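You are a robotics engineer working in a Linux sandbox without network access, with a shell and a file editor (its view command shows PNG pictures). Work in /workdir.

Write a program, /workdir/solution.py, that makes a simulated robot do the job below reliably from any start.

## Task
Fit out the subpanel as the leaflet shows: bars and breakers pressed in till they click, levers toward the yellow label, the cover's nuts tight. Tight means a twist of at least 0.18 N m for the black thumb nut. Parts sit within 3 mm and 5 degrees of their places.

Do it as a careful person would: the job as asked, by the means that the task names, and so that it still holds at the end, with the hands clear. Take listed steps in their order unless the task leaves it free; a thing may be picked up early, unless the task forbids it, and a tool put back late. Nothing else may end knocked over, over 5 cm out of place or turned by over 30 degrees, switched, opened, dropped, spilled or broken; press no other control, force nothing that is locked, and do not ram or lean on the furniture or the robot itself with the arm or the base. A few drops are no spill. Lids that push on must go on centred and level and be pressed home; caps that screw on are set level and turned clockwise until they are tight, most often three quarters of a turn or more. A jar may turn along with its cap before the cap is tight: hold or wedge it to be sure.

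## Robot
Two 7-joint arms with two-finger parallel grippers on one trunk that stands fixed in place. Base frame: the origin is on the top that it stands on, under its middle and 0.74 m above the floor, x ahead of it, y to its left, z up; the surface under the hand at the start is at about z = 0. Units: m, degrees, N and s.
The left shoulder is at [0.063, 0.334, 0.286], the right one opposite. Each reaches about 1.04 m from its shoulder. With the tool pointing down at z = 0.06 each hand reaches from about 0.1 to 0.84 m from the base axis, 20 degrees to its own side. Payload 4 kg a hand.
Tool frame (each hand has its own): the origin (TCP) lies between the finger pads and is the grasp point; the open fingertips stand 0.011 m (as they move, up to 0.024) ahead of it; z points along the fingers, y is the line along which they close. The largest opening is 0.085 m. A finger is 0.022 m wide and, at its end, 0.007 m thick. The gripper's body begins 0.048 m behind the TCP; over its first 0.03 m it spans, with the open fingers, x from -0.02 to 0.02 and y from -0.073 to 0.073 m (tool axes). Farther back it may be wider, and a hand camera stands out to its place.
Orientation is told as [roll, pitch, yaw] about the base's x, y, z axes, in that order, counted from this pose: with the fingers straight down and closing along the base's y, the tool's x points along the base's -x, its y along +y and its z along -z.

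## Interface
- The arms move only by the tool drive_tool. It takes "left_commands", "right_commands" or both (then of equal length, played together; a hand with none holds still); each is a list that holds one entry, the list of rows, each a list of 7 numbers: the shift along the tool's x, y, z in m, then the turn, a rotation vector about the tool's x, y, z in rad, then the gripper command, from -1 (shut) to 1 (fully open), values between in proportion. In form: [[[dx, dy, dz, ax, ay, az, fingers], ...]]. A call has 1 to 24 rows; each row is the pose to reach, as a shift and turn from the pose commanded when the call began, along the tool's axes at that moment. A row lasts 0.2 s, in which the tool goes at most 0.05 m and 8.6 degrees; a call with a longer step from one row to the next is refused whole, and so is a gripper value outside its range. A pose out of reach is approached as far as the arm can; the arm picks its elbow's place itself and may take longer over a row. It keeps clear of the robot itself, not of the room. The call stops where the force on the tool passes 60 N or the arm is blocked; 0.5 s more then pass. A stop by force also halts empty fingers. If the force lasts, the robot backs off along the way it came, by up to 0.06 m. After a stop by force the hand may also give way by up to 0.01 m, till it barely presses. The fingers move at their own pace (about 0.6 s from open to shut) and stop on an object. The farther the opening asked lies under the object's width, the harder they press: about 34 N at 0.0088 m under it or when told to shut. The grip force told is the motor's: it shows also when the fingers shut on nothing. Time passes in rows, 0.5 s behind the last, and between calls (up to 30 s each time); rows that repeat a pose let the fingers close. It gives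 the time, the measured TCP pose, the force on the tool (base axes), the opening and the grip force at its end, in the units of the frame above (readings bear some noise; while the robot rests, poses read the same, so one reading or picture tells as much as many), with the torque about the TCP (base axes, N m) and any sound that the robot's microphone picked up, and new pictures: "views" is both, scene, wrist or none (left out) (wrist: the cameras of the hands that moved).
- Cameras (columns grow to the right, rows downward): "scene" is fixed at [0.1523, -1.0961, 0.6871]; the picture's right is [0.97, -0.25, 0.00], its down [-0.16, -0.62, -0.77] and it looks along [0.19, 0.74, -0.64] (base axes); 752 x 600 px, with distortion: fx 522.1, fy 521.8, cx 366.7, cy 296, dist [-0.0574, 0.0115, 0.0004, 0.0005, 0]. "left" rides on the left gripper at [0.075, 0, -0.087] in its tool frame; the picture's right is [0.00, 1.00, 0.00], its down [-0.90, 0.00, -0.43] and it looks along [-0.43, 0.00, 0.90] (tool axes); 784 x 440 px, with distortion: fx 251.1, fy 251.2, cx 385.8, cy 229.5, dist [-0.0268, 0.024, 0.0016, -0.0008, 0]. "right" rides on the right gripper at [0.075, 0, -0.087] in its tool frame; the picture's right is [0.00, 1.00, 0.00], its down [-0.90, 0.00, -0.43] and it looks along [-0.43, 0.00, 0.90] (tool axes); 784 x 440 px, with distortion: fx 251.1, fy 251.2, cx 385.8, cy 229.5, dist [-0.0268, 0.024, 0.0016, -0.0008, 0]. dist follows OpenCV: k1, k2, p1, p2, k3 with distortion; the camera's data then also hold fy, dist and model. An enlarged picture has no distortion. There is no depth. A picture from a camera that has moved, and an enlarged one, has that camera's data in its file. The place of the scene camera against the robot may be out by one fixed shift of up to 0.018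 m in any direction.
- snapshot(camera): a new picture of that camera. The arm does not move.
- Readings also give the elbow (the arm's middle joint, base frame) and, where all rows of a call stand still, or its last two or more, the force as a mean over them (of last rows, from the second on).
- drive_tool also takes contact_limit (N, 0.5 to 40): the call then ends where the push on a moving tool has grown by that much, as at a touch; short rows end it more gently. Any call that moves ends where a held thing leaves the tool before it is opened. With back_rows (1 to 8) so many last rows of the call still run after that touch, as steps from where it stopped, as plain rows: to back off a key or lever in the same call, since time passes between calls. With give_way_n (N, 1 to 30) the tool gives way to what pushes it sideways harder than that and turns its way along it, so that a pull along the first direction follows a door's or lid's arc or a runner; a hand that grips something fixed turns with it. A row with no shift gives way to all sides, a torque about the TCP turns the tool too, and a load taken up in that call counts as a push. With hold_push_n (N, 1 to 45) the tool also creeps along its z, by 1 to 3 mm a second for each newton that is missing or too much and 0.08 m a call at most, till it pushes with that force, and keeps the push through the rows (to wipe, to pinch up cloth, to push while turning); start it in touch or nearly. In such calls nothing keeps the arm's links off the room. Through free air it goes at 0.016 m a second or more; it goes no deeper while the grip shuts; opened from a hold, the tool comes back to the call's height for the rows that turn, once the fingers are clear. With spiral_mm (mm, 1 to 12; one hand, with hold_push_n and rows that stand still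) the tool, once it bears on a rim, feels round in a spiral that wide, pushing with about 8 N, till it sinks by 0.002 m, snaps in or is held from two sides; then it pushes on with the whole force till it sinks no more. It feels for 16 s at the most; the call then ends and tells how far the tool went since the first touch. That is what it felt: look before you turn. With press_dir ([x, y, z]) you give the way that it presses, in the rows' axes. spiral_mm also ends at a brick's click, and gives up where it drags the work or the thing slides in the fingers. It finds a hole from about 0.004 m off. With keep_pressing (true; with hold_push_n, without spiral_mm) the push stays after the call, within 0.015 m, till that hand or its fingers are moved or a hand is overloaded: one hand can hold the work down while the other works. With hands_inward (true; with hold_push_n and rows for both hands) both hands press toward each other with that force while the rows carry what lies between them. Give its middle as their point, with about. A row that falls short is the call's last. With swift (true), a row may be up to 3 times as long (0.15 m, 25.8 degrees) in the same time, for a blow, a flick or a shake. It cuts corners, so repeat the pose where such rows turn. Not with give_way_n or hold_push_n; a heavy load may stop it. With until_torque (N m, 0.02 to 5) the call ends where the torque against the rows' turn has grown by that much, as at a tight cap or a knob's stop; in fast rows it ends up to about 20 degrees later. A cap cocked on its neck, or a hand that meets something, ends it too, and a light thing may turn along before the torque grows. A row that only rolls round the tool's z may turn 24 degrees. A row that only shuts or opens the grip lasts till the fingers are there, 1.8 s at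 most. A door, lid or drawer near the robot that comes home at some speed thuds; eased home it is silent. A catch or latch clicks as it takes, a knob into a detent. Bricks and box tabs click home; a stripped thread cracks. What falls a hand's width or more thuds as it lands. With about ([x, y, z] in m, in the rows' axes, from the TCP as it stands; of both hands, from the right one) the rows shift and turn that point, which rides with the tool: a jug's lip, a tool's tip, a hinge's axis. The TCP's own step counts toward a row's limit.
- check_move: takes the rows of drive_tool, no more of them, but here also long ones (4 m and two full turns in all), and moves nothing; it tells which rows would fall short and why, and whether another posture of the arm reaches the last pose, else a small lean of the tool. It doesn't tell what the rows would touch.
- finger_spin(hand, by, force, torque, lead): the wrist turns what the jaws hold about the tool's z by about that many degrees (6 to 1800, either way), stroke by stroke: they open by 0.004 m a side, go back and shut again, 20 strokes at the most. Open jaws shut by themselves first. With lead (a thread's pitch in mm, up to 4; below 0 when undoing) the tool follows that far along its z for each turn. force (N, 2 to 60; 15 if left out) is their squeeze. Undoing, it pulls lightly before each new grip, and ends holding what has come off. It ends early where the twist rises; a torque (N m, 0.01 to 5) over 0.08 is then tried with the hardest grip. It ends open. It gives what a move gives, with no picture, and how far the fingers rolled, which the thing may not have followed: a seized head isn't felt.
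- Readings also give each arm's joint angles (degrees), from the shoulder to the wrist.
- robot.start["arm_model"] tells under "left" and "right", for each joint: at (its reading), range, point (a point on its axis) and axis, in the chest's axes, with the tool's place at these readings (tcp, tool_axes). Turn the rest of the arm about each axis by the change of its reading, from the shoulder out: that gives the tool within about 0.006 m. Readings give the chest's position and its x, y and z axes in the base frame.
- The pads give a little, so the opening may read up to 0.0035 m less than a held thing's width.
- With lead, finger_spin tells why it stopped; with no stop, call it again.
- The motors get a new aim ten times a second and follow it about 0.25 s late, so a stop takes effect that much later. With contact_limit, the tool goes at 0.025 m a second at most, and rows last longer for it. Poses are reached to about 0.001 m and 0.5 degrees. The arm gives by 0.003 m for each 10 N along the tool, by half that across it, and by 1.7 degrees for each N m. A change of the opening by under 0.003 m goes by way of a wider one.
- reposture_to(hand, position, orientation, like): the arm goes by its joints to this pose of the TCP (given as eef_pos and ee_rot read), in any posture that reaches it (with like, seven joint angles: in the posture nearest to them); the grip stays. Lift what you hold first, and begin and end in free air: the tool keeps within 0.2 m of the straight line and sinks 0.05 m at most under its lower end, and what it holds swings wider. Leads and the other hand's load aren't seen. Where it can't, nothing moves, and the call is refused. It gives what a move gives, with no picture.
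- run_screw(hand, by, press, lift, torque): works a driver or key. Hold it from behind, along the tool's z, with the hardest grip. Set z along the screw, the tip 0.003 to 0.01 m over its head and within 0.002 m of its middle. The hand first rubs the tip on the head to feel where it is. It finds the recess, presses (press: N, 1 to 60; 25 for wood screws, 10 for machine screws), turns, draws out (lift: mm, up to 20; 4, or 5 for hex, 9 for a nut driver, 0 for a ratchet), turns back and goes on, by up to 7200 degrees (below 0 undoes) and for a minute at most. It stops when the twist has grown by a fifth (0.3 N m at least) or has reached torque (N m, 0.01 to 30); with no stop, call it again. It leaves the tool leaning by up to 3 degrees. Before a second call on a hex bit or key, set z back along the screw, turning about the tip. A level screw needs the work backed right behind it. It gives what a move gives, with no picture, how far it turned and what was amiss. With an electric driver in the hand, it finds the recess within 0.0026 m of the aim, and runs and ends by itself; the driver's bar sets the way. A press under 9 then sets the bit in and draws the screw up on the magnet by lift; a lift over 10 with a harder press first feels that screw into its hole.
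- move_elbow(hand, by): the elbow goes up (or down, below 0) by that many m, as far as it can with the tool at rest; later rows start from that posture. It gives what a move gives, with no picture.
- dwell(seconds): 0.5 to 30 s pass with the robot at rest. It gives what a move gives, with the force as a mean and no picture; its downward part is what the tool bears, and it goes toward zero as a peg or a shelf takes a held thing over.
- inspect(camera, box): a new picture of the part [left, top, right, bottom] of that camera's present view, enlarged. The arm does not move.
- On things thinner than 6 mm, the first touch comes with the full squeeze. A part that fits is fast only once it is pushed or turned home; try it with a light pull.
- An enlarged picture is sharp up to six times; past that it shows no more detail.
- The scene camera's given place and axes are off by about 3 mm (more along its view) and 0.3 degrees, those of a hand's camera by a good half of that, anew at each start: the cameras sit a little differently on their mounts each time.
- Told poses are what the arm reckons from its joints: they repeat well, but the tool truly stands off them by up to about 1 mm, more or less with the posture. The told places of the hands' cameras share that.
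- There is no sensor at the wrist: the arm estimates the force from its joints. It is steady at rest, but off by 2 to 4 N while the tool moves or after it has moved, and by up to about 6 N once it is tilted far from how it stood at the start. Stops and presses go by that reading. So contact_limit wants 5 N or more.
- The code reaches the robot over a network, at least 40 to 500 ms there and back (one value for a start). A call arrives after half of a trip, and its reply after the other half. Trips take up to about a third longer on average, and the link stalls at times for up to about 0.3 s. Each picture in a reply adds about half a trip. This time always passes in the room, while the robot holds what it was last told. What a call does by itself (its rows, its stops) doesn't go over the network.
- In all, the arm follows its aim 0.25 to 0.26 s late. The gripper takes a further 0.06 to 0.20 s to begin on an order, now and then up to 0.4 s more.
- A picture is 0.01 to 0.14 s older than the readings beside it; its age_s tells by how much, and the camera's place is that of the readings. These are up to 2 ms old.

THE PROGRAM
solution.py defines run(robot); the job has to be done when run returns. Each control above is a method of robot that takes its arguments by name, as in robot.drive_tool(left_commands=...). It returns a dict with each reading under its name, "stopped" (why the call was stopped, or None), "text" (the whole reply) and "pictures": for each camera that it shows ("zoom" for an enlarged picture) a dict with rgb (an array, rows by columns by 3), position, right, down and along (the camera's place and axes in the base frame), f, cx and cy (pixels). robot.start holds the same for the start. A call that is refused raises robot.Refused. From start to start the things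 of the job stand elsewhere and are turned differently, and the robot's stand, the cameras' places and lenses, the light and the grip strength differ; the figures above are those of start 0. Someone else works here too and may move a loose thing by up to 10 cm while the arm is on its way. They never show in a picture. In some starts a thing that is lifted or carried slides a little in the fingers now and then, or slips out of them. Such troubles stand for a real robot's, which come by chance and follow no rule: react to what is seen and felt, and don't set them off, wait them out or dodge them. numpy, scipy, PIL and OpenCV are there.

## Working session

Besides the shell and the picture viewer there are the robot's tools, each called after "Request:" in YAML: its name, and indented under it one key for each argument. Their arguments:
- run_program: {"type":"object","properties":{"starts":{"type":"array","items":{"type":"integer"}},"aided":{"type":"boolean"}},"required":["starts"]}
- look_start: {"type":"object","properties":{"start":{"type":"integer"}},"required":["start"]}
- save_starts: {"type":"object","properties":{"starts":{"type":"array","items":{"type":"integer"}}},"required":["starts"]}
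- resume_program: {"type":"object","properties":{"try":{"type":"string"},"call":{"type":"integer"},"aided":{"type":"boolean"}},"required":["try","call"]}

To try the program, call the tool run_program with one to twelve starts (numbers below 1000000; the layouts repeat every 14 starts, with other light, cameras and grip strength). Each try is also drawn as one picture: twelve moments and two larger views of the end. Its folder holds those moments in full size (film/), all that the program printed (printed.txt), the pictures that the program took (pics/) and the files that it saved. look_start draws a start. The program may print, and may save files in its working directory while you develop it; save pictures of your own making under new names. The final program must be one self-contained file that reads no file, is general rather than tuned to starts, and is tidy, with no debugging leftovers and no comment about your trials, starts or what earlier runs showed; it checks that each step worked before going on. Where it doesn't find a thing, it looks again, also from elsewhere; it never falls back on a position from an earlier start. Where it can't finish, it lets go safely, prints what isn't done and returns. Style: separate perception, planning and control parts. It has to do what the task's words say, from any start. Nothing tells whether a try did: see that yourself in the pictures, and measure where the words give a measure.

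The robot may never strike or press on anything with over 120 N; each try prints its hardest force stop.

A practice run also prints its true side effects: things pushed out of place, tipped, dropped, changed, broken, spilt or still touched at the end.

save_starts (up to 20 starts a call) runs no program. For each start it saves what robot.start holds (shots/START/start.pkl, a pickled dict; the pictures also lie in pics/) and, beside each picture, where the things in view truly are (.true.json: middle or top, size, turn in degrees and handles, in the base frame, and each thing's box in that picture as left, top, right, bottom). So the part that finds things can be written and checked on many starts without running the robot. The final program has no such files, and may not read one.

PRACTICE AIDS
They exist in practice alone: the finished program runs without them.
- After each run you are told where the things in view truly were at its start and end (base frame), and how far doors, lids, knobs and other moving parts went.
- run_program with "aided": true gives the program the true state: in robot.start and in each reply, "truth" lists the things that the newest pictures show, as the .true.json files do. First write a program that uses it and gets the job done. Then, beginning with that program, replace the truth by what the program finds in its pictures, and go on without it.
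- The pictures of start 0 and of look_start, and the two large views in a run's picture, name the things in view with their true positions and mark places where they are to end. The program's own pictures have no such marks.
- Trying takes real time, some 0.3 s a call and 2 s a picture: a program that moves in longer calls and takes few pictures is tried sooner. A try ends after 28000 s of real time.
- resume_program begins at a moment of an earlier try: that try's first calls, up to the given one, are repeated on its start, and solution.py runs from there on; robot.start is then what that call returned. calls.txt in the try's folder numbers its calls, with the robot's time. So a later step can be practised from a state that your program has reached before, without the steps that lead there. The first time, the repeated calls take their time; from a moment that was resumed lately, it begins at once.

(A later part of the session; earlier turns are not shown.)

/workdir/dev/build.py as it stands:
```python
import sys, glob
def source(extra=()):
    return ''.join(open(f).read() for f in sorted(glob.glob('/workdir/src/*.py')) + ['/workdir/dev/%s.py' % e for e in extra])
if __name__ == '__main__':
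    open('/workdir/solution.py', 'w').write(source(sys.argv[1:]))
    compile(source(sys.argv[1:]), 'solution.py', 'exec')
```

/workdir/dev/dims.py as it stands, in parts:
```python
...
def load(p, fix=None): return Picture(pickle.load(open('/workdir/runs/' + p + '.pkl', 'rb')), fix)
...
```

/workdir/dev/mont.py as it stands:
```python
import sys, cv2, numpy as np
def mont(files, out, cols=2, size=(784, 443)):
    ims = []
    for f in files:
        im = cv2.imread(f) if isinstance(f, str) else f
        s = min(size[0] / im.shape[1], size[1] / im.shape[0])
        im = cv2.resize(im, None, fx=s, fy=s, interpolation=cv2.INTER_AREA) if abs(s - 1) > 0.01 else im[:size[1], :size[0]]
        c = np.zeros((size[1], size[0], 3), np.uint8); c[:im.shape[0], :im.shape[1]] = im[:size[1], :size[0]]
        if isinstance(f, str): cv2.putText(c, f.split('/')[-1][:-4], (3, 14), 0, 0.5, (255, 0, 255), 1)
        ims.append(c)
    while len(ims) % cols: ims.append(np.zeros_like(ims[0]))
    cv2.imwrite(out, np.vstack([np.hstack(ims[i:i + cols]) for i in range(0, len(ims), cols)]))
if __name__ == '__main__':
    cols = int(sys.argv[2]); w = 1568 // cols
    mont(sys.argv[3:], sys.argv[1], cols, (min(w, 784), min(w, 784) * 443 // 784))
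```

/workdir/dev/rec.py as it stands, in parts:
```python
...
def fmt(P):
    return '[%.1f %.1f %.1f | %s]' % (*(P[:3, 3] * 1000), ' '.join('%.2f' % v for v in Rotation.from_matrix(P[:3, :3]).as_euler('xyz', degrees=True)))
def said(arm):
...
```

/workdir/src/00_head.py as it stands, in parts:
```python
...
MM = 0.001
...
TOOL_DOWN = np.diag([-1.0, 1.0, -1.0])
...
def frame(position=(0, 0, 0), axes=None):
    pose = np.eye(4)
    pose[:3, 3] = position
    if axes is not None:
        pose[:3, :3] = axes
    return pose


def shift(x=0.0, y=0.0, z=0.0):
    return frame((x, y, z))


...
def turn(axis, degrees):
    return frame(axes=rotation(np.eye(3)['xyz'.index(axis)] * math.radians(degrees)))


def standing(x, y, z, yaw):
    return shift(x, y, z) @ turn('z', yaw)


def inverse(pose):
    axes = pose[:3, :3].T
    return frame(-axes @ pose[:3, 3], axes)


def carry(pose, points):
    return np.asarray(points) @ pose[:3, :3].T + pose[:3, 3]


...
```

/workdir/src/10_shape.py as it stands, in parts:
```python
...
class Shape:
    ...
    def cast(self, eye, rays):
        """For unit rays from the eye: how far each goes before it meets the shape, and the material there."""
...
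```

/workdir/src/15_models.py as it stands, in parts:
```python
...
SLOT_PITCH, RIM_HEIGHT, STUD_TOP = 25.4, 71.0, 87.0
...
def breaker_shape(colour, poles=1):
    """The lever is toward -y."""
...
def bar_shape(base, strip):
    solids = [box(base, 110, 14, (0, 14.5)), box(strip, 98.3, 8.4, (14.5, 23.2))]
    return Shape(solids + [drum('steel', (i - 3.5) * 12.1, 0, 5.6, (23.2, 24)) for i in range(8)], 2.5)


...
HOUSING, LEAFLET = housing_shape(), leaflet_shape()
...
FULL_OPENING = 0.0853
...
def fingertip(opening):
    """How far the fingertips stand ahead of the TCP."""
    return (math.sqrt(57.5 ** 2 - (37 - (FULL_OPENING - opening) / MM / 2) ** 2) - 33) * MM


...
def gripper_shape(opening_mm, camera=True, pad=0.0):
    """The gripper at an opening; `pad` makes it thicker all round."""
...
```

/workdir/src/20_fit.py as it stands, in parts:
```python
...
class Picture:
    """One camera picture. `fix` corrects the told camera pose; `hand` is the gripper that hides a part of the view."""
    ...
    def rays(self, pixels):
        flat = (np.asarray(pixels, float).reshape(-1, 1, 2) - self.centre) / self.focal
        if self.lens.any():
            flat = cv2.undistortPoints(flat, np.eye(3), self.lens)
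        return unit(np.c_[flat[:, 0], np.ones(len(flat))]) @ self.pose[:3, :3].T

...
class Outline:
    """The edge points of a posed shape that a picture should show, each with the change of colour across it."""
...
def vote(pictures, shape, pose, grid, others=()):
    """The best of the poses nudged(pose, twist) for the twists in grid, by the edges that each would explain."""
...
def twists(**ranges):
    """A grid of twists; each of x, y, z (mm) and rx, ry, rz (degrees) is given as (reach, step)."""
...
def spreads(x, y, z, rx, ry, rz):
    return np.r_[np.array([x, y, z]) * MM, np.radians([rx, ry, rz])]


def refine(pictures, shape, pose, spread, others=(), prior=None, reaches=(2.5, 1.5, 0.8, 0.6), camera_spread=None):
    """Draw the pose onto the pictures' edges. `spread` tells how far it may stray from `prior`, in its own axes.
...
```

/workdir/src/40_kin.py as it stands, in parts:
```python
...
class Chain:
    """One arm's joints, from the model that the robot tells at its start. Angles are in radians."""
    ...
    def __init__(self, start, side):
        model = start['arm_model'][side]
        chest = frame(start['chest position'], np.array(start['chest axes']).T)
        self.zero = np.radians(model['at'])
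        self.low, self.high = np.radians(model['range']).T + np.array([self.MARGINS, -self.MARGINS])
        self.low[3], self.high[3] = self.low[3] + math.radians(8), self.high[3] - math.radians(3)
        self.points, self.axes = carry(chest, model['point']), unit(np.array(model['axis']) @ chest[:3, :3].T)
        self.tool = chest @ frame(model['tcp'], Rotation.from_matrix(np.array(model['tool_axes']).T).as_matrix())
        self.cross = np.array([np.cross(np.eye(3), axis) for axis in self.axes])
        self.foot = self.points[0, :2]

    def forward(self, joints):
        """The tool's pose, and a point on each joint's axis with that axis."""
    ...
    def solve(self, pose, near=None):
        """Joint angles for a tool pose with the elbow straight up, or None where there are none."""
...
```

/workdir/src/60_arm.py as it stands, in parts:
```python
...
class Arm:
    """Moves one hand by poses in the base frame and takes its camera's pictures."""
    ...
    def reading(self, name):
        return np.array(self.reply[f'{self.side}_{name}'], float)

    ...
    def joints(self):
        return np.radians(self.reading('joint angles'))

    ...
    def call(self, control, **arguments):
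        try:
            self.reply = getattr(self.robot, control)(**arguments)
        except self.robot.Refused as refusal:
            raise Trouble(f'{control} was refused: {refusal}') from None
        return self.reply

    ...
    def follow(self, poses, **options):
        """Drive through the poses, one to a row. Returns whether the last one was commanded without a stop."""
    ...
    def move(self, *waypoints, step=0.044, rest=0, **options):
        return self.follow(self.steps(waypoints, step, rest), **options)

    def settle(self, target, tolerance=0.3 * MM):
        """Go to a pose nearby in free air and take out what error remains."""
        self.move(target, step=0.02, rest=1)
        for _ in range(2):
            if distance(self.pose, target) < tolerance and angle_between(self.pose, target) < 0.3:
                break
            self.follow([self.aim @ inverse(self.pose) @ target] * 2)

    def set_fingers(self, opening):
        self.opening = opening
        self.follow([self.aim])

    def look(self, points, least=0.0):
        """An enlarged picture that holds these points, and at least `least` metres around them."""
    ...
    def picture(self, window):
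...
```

```bash
cd /workdir/dev; cat > lib.py <<'EOF'
import sys, pickle, glob, json, time
sys.path.insert(0, '/workdir/dev')
from build import source
from mont import mont
exec(compile(source(), 'solution', 'exec'))
def loadp(f, fix=None):
    d = pickle.load(open(f, 'rb'))
    d['rgb'] = cv2.imdecode(d['jpg'], 1)[..., ::-1].copy()
    p = Picture(d, d['fix'] if fix is None else fix, [(gripper_shape(round(d['width'] / MM), camera=False, pad=1.5), d['tool'])])
    p.tool = d['tool']; p.side = d['side']; p.width = d['width']; p.name = f
    return p
def rundir(key): return sorted(glob.glob('/workdir/runs/*%s' % key))[-1] if not key[0].isdigit() else sorted(glob.glob('/workdir/runs/%s*' % key))[-1]
def P(key, n, fix=None): return loadp('%s/p%03d.pkl' % (rundir(key), n), fix)
def draw(pic, bodies=(), gamma=1.0, hand=False):
    im = (255 * (pic.rgb[..., ::-1] / 255.) ** gamma).astype(np.uint8).copy()
    for i, (shape, pose) in enumerate(bodies):
        o = Outline(pic, shape, pose, [b for j, b in enumerate(bodies) if j != i])
        for p in o.pixels: cv2.circle(im, tuple(np.round(p * 8).astype(int)), 8, (0, 255, 0), -1, cv2.LINE_AA, 3)
    if hand:
        u, v = np.meshgrid(np.arange(0, 784, 2), np.arange(0, im.shape[0], 2))
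        m = np.isfinite(cast(pic.hand, pic.eye, pic.rays(np.stack([u, v], -1).reshape(-1, 2)))[0]).reshape(u.shape).astype(np.uint8)
        for c in cv2.findContours(m, cv2.RETR_LIST, cv2.CHAIN_APPROX_NONE)[0]: cv2.polylines(im, [c * 2], True, (255, 0, 255))
    cv2.putText(im, pic.name.split('/')[-1][:-4], (3, 14), 0, 0.5, (255, 0, 255), 1)
    return im
def fmt(P):
    return '[%.1f %.1f %.1f | %s]' % (*(P[:3, 3] * 1000), ' '.join('%.2f' % v for v in Rotation.from_matrix(P[:3, :3]).as_euler('xyz', degrees=True)))
EOF
rm -f /tmp/a.png; python3 -c "
from lib import *
mont([draw(P('006_start21',i),hand=True) for i in range(1,7)],'/tmp/a.png')"
```

```text
(no output)
```

View /tmp/a.png

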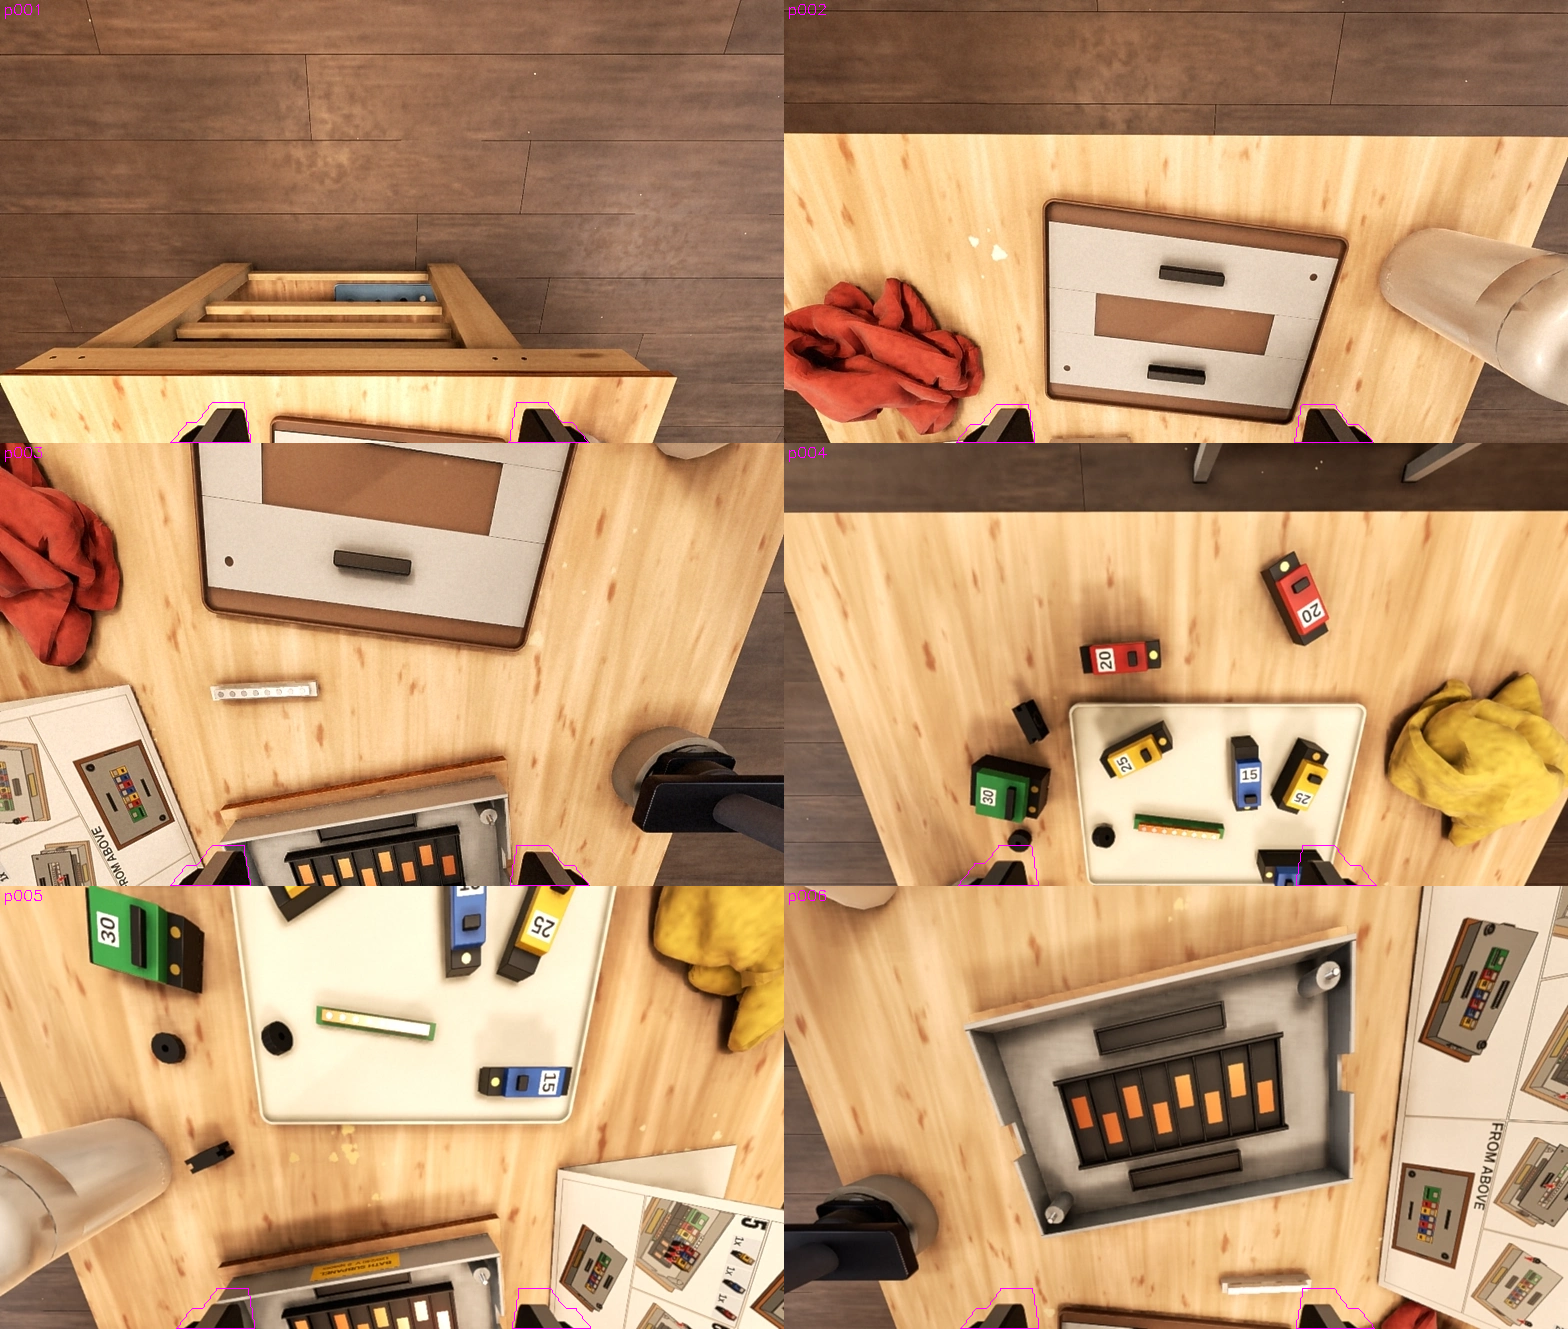

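```bash
cd /workdir/dev; cat >> lib.py <<'EOF'
def truth(i):
    seen = {}
    for c in ['scene', 'left', 'right']:
        for t in json.load(open(f'/workdir/shots/{i % 14}/pics/000_{c}.true.json'))['things']:
            if 'size' in t: seen[(t['name'], tuple(t['centre']))] = t
    return list(seen.values())
def start(i): return pickle.load(open(f'/workdir/shots/{i % 14}/start.pkl', 'rb'))
def down(x, y, z, yaw): return standing(x, y, z, yaw) @ frame(axes=TOOL_DOWN)
EOF
python3 -c "
from lib import *
for i in range(14):
    h=[t for t in truth(i) if 'housing' in t['name']][0]; H=standing(*h['centre'][:2],0,h['yaw'])
    out=[]
    for side in ('left','right'):
        c=Chain(start(i),side); c.low[:]=-4; c.high[:]=4
        row=[]
        for n,(x,y,z) in dict(gb=(0,-66,65),wb=(0,66,65),s1=(-76,0,92),s8=(89,0,92),g1=(-153,0,80),g2=(153,0,80),n1=(-134,-74,106),n2=(134,74,106),c1=(0,-61,100),c2=(0,61,100)).items():
            p=carry(H,np.array([x,y,z])*MM); q=c.solve(down(*p,90))
            row.append('%s:%4s'%(n,'--' if q is None else round(np.degrees(q[3]))))
        print(i,side[0],' '.join(row))
"
```

```text
0 l gb:  35 wb:  25 s1:  61 s8:  -- g1:  82 g2:  -- n1:  77 n2:  -- c1:  32 c2:  22
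0 r gb: 144 wb: 121 s1: 133 s8: 126 g1: 131 g2: 120 n1: 142 n2: 109 c1: 140 c2: 120
1 l gb: 112 wb: 124 s1: 129 s8: 102 g1: 139 g2:  90 n1: 126 n2:  97 c1: 111 c2: 121
1 r gb:  99 wb:  72 s1:  93 s8:  74 g1:  98 g2:  64 n1: 110 n2:  46 c1:  97 c2:  72
2 l gb: 134 wb: 120 s1: 115 s8: 138 g1: 103 g2: 144 n1: 110 n2: 130 c1: 132 c2: 119
2 r gb:  59 wb:  86 s1:  58 s8:  85 g1:  36 g2:  93 n1:  -- n2: 103 c1:  58 c2:  84
3 l gb: 142 wb: 120 s1: 133 s8: 122 g1: 133 g2: 116 n1: 143 n2: 106 c1: 139 c2: 119
3 r gb:  71 wb:  54 s1:  37 s8:  83 g1:  -- g2:  96 n1:  14 n2:  81 c1:  69 c2:  53
4 l gb:  80 wb:  42 s1:  51 s8:  71 g1:  33 g2:  76 n1:  60 n2:  52 c1:  77 c2:  42
4 r gb: 135 wb: 143 s1: 126 s8:  -- g1: 114 g2:  -- n1: 111 n2:  -- c1: 133 c2: 141
5 l gb: 137 wb: 117 s1: 131 s8: 117 g1: 133 g2: 109 n1: 143 n2: 100 c1: 134 c2: 116
5 r gb:  72 wb:  46 s1:  35 s8:  79 g1:  -- g2:  90 n1:  26 n2:  72 c1:  69 c2:  46
6 l gb: 124 wb: 102 s1: 118 s8: 103 g1: 121 g2:  95 n1: 132 n2:  84 c1: 122 c2: 101
6 r gb:  74 wb:  47 s1:  39 s8:  78 g1:  -- g2:  89 n1:  34 n2:  70 c1:  72 c2:  46
7 l gb: 134 wb: 116 s1: 114 s8: 133 g1: 103 g2: 138 n1: 112 n2: 123 c1: 131 c2: 115
7 r gb:  75 wb:  98 s1:  73 s8:  98 g1:  57 g2: 105 n1:  42 n2: 114 c1:  75 c2:  96
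8 l gb: 124 wb: 138 s1: 140 s8: 117 g1: 148 g2: 107 n1: 134 n2: 114 c1: 123 c2: 135
8 r gb:  98 wb:  70 s1:  91 s8:  73 g1:  96 g2:  63 n1: 108 n2:  44 c1:  96 c2:  70
9 l gb: 130 wb: 109 s1: 124 s8: 109 g1: 127 g2: 101 n1: 138 n2:  91 c1: 127 c2: 108
9 r gb:  79 wb:  57 s1:  48 s8:  86 g1:  -- g2:  96 n1:  41 n2:  79 c1:  77 c2:  56
10 l gb:  -- wb:  42 s1:  -- s8:  61 g1:  -- g2:  77 n1:  -- n2:  79 c1:  -- c2:  38
10 r gb: 115 wb: 139 s1: 124 s8: 123 g1: 121 g2: 119 n1: 108 n2: 131 c1: 114 c2: 135
11 l gb: 124 wb: 134 s1: 139 s8: 114 g1: 150 g2: 103 n1: 136 n2: 108 c1: 122 c2: 132
11 r gb:  95 wb:  64 s1:  85 s8:  69 g1:  89 g2:  60 n1: 103 n2:  38 c1:  92 c2:  64
12 l gb: 134 wb: 112 s1: 126 s8: 114 g1: 128 g2: 107 n1: 139 n2:  96 c1: 131 c2: 111
12 r gb:  78 wb:  60 s1:  47 s8:  88 g1:  -- g2:  99 n1:  35 n2:  84 c1:  76 c2:  59
13 l gb: 118 wb: 108 s1: 125 s8:  96 g1: 137 g2:  83 n1: 138 n2:  79 c1: 116 c2: 107
13 r gb: 129 wb: 116 s1: 110 s8: 134 g1:  96 g2: 142 n1: 104 n2: 128 c1: 127 c2: 114
```

```bash
cd /workdir; sed -i 's/self.low\[3\] + math.radians(8), self.high\[3\] - math.radians(3)/self.low[3] + math.radians(8), self.high[3] - math.radians(1)/' src/40_kin.py
cat > dev/xp.py <<'EOF'

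FLAT = spreads(5, 5, 0.3, 0.1, 0.1, 5)
def jump(arm, T):
    q = arm.chain.solve(T)
    if q is None: print('NO IK', fmt(T)); return arm.move(T)
    d = np.degrees(q - arm.joints)
    if abs(d[6]) > np.abs(d[:6]).max() + 30:
        q0 = arm.joints.copy(); n = math.ceil(abs(d[6]) / 22)
        s = np.sign(arm.chain.forward(q0)[2][6] @ arm.pose[:3, 2])
        arm.follow([arm.aim @ turn('z', s * d[6] * (i + 1) / n) for i in range(n)])
    t0 = arm.reply['time_s']
    arm.call('reposture_to', hand=arm.side, position=T[:3, 3].tolist(), orientation=Rotation.from_matrix(T[:3, :3] @ TOOL_DOWN).as_euler('xyz', degrees=True).tolist(), like=np.degrees(q).tolist())
    arm.aim = T
    if arm.stopped or np.abs(arm.joints - q).max() > 0.3: print('  jump', np.degrees(q).round(), np.degrees(arm.joints).round(), arm.stopped)
def corners(shape, pose):
    lo, hi = shape.low.min(0), shape.high.max(0)
    return carry(pose, np.array(list(itertools.product(*zip(lo, hi)))))
def calibrate(arm, H, views):
    pics = []
    for x, y, yaw in views:
        jump(arm, down(x, y, 0.24, yaw)); arm.move(arm.aim, rest=1)
        pics.append(arm.look(corners(HOUSING, H)))
    f = vote(pics[:1], HOUSING, H, twists(x=(6, 1), y=(6, 1), rz=(2, 0.5)))
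    f = refine(pics, HOUSING, f.pose, spreads(5, 5, 0.01, 0.01, 0.01, 3), reaches=(4, 3, 2, 1, 0.7, 0.6), camera_spread=spreads(2, 2, 3, 0.3, 0.3, 0.3))
    print('calib', arm.side, fmt(f.pose), round(f.score, 2), (arm.camera_fix[:3] / MM).round(2), np.degrees(arm.camera_fix[3:]).round(2))
    return f.pose
def brief(arm, ref=None):
    r = arm.reply; s = arm.side
    extra = {k: v for k, v in r.items() if not k.startswith(('left', 'right', 'chest', 'text', 'pictures', 'time_s', 'truth')) and v is not None}
    extra.update({k: v for k, v in r.items() if k.startswith(s) and not any(w in k for w in ('eef_pos', 'ee_rot', 'force', 'torque', 'width', 'joint', 'elbow'))})
    p = arm.pose if ref is None else inverse(ref) @ arm.pose
    return '%s F%s T%s w%.1f g%.0f %s' % (fmt(p), r.get(s + '_mean force', r[s + '_force']), r[s + '_ft_torque'], arm.width / MM, r[s + '_finger_force'], extra)
def pick(arm, shape, pose, yaw, width, floor, at=(0, 0), slack=0.012):
    def grasp(pose): return pose @ standing(at[0], at[1], floor + fingertip(width), yaw) @ frame(axes=TOOL_DOWN)
    arm.opening = min(FULL_OPENING, width + slack)
    jump(arm, shift(z=0.11) @ grasp(pose)); arm.move(arm.aim, rest=2)
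    pic = arm.look(corners(shape, pose), 0.012)
    f = vote([pic], shape, pose, twists(x=(6, 1), y=(6, 1), rz=(4, 1)))
    f = refine([pic], shape, f.pose, FLAT)
    print('seen', pic.number, fmt(f.pose), round(f.score, 2))
    G = grasp(f.pose)
    arm.move(shift(z=0.02) @ G); arm.move(G, contact_limit=8, rest=1)
    print(' down', brief(arm, G))
    arm.set_fingers(0.0)
    print(' shut', brief(arm, G))
    hold = inverse(arm.pose) @ f.pose
    arm.move(shift(z=0.13) @ G)
    print(' up', brief(arm, shift(z=0.13) @ G))
    return hold
def inhand(arm, shape, hold, others=(), pts=None):
    P = arm.pose @ hold
    pic = arm.look(corners(shape, P) if pts is None else carry(P, pts), 0.006)
    f = refine([pic], shape, P, spreads(2, 2, 1, 1, 1, 1), others)
    print('in hand', pic.number, fmt(inverse(P) @ f.pose), round(f.score, 2), f.count, (f.spread[:3] / MM).round(2), np.degrees(f.spread[3:]).round(2))
    return inverse(arm.pose) @ f.pose
def over(arm, shape, hold, seat, H, h):
    jump(arm, shift(z=0.10) @ seat @ inverse(hold))
    arm.settle(shift(z=h) @ seat @ inverse(hold))
    hold = inhand(arm, shape, hold)
    pic = arm.picture([130, 20, 654, 314])
    f = refine([pic], HOUSING, H, spreads(2, 2, 1, 0.1, 0.1, 1), [(shape, arm.pose @ hold)])
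    print('housing', pic.number, fmt(inverse(H) @ f.pose), round(f.score, 2), f.count)
    return hold, f.pose @ inverse(H) @ seat
def probe(arm, T, zs, limit=45):
    for z in zs:
        arm.follow([shift(z=z * MM) @ T] * 3)
        print('  z', z, brief(arm, T))
        if arm.stopped or abs(arm.reading('force')[2]) > limit: break
EOF
cat > dev/x1.py <<'EOF'

def run(robot):
    L, R = Arm(robot, 'left'), Arm(robot, 'right')
    H = calibrate(R, standing(0.346, 0.22, 0, -91), [(0.32, 0.2, 90), (0.30, 0.2, 180), (0.34, 0.17, -90)][::-1])
    bar = bar_shape('white', 'steel')
    hold = pick(R, bar, standing(0.189, -0.015, 0, 160), 0, 0.0084, 0.0152, slack=0.014)
    seat = H @ standing(0, 0.0661, 0.026, 180)
    hold, seat = over(R, bar, hold, seat, H, 0.02)
    T = seat @ inverse(hold)
    R.settle(shift(z=0.012) @ T); print(brief(R, T))
    probe(R, T, [9, 7, 5, 3, 1, -1, -3, -5, -7, -9, -11])
    R.aim = R.pose; R.move(shift(z=0.001) @ R.pose); R.set_fingers(0.014); print(brief(R, T))
    R.move(shift(z=0.09) @ T, rest=1)
    pic = R.look(corners(bar, seat), 0.015)
    print(fmt(inverse(H) @ refine([pic], bar, seat, spreads(2, 2, 4, 2, 2, 2), [(HOUSING, H)], reaches=(4, 2, 1, 0.6)).pose), pic.number)
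    R.move(shift(z=0.17) @ T); jump(R, down(0.4, -0.3, 0.26, 180))
    HL = calibrate(L, H, [(0.36, 0.30, -90), (0.33, 0.22, 180), (0.38, 0.16, 90)])
    dbl = breaker_shape('green', 2)
    hold = pick(L, dbl, standing(0.33, 0.478, 0.004, -90), 180, 0.0498, 0.041)
    seat = HL @ standing(-3 * SLOT_PITCH * MM, 0, 0.0295, 0)
    hold, seat = over(L, dbl, hold, seat, HL, 0.018)
    T = seat @ inverse(hold)
    L.settle(shift(z=0.012) @ T); print(brief(L, T))
    probe(L, T, [9, 7, 5, 3, 1, -1, -3, -5, -7, -9, -11, -13])
    L.aim = L.pose; L.move(shift(z=0.001) @ L.pose); L.set_fingers(0.062); print(brief(L, T))
    L.move(shift(z=0.07) @ T, rest=1)
    pic = L.look(corners(dbl, seat), 0.015)
    print(fmt(inverse(HL) @ refine([pic], dbl, seat, spreads(2, 2, 4, 2, 2, 2), [(HOUSING, HL)], reaches=(4, 2, 1, 0.6)).pose), pic.number)
    print(_t)
EOF
python3 dev/build.py rec xp x1
```

```text
(no output)
```

Request:
run_program:
  starts: [3]

```text
start 3: the program ran to its end; ended at 122 s after 82 calls; force stops 1, the hardest at 65 N; side effects: none; picture: runs/007_start3/film.png
truly, at the start (base frame, m): subpanel housing middle [0.346, 0.22, 0.044], turned -91.0 degrees; cable grommet middle [0.043, 0.603, 0.015], turned -112.0 degrees; cable grommet middle [0.126, 0.213, 0.015], turned 173.0 degrees; subpanel cover middle [0.287, -0.211, 0.015], turned 2.0 degrees; green double breaker middle [0.33, 0.478, 0.037], turned -90.0 degrees; red breaker middle [0.239, 0.47, 0.037], turned 37.0 degrees; yellow breaker middle [0.425, 0.514, 0.037], turned -90.0 degrees; blue breaker middle [0.096, 0.521, 0.033], turned 68.0 degrees; red breaker middle [0.4, 0.749, 0.033], turned 8.0 degrees; blue breaker middle [0.333, 0.555, 0.037], turned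 176.0 degrees; yellow breaker middle [0.328, 0.735, 0.033], turned 75.0 degrees; white neutral bar middle [0.189, -0.015, 0.012], turned 160.0 degrees; green ground bar middle [0.206, 0.703, 0.012], turned 143.0 degrees; black thumb nut middle [0.189, 0.609, 0.015], turned 88.0 degrees; black thumb nut middle [0.153, 0.413, 0.011], turned 159.0 degrees; subpanel leaflet middle [0.59, 0.168, 0.133], turned -89.0 degrees
truly, at the end (base frame, m): subpanel housing middle [0.345, 0.22, 0.044], turned -91.0 degrees; cable grommet middle [0.043, 0.603, 0.015], turned -112.0 degrees; cable grommet middle [0.126, 0.213, 0.015], turned 173.0 degrees; subpanel cover middle [0.287, -0.211, 0.015], turned 2.0 degrees; green double breaker middle [0.346, 0.296, 0.063], turned -91.0 degrees; red breaker middle [0.239, 0.47, 0.037], turned 37.0 degrees; yellow breaker middle [0.425, 0.514, 0.037], turned -90.0 degrees; blue breaker middle [0.096, 0.521, 0.033], turned 68.0 degrees; red breaker middle [0.4, 0.749, 0.033], turned 8.0 degrees; blue breaker middle [0.333, 0.555, 0.037], turned 176.0 degrees; yellow breaker middle [0.328, 0.735, 0.033], turned 75.0 degrees; white neutral bar middle [0.412, 0.22, 0.044], turned 89.0 degrees; green ground bar middle [0.206, 0.703, 0.012], turned 143.0 degrees; black thumb nut middle [0.189, 0.609, 0.015], turned 88.0 degrees; black thumb nut middle [0.153, 0.413, 0.011], turned 159.0 degrees; subpanel leaflet middle [0.59, 0.168, 0.133], turned -89.0 degrees
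0.07] w8.9 g28 {}
  z -5 [-0.3 -0.3 -5.6 | 0.03 -0.15 -0.06] F[-11.41, -21.7, 53.27] T[-0.61, 0.43, -0.08] w8.9 g28 {}
[-0.1 -0.1 -5.3 | -0.07 -0.05 0.04] F[0.57, 0.15, 0.33] T[-0.22, -0.15, -0.29] w14.0 g0 {'heard': 'pop'}
[-0.8 66.3 30.9 | -2.37 -1.01 -179.83] 7
calib left [345.5 220.7 -0.0 | -0.00 0.00 -90.80] 0.92 [0.23 0.43 0.33] [ 0.14 -0.16  0.08]
seen 11 [329.6 478.9 3.9 | 0.01 0.02 -90.01] 0.94
 down [0.2 0.7 -0.2 | -0.01 0.02 -0.21] F[-1.0, -2.0, 1.2] T[0.38, -0.15, 0.23] w62.4 g0 {}
 shut [-0.2 0.2 -0.3 | -0.11 0.02 -0.21] F[-1.68, -1.84, 0.33] T[0.22, -0.19, 0.08] w50.0 g28 {}
 up [0.2 0.4 -0.1 | -0.21 0.02 -0.21] F[-0.4, -0.5, -3.0] T[0.04, -0.14, -0.05] w50.0 g28 {}
in hand 12 [-0.4 -0.5 0.0 | -0.08 -0.04 0.16] 0.76 224 [0.3  0.21 0.21] [0.24 0.37 0.25]
housing 13 [0.1 -0.1 0.5 | -0.03 0.02 -0.03] 0.93 438
[0.3 -0.1 -11.9 | 0.06 0.24 0.43] F[-0.6, -2.3, -2.0] T[0.34, -0.07, 0.15] w50.0 g27 {}
  z 9 [0.2 -0.2 -9.1 | 0.06 0.14 -0.07] F[1.36, -1.46, -1.19] T[0.22, 0.38, 0.15] w50.0 g28 {}
  z 7 [0.2 -0.2 -6.7 | 0.06 0.14 -0.07] F[0.13, -1.31, -1.29] T[0.17, 0.23, 0.16] w50.0 g28 {}
  z 5 [-0.1 -0.2 -5.2 | 0.06 0.04 -0.07] F[-0.34, 0.98, -2.54] T[0.02, 0.11, 0.19] w50.0 g28 {}
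  z 3 [0.0 0.1 -3.0 | 0.16 -0.16 -0.07] F[0.47, 1.3, -0.95] T[0.04, 0.05, 0.15] w50.0 g28 {}
  z 1 [-0.3 0.3 -1.3 | 0.06 -0.06 -0.07] F[0.33, -0.13, -1.45] T[0.25, 0.09, 0.08] w50.0 g28 {}
  z -1 [-0.3 0.0 -1.1 | 0.06 0.04 -0.07] F[0.1, -1.92, 3.02] T[0.4, 0.18, 0.18] w50.0 g28 {}
  z -3 [-0.8 0.0 -0.1 | 0.06 0.04 -0.07] F[-2.65, 0.91, 6.32] T[0.12, -0.13, 0.05] w50.0 g28 {'heard': 'snap'}
  z -5 [-0.8 0.0 -0.1 | 0.06 0.04 -0.07] F[-4.65, 3.84, 21.58] T[0.07, 0.08, 0.03] w50.0 g28 {}
  z -7 [-0.7 0.0 0.0 | 0.06 -0.16 -0.07] F[-7.7, 7.58, 39.95] T[0.08, 0.16, 0.02] w50.0 g27 {}
  z -9 [-0.8 0.3 -0.1 | 0.05 -0.06 -0.17] F[-11.64, 7.68, 60.28] T[0.14, 0.17, 0.06] w50.0 g28 {'stopped': 'stopped in row 3 (left hand): the force on the tool passed its limit at 65 N (the readings are from after the stop); the commanded pose is now the measured one', 'stops so far': '1, the hardest at 65 N', 'stopped in row 3 (left hand)': 'the force on the tool passed its limit at 65 N (the readings are from after the stop); the commanded pose is now the measured one'}
[-0.7 0.1 -0.2 | 0.05 -0.06 -0.17] F[0.47, -1.2, -0.27] T[0.12, 0.13, -0.05] w62.4 g0 {'stops so far': '1, the hardest at 65 N'}
[-75.8 -0.4 30.2 | 0.03 -0.71 0.04] 14
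{'call': 164.15443396568298, 'n': 68, 'pic': 24.457560777664185}
```

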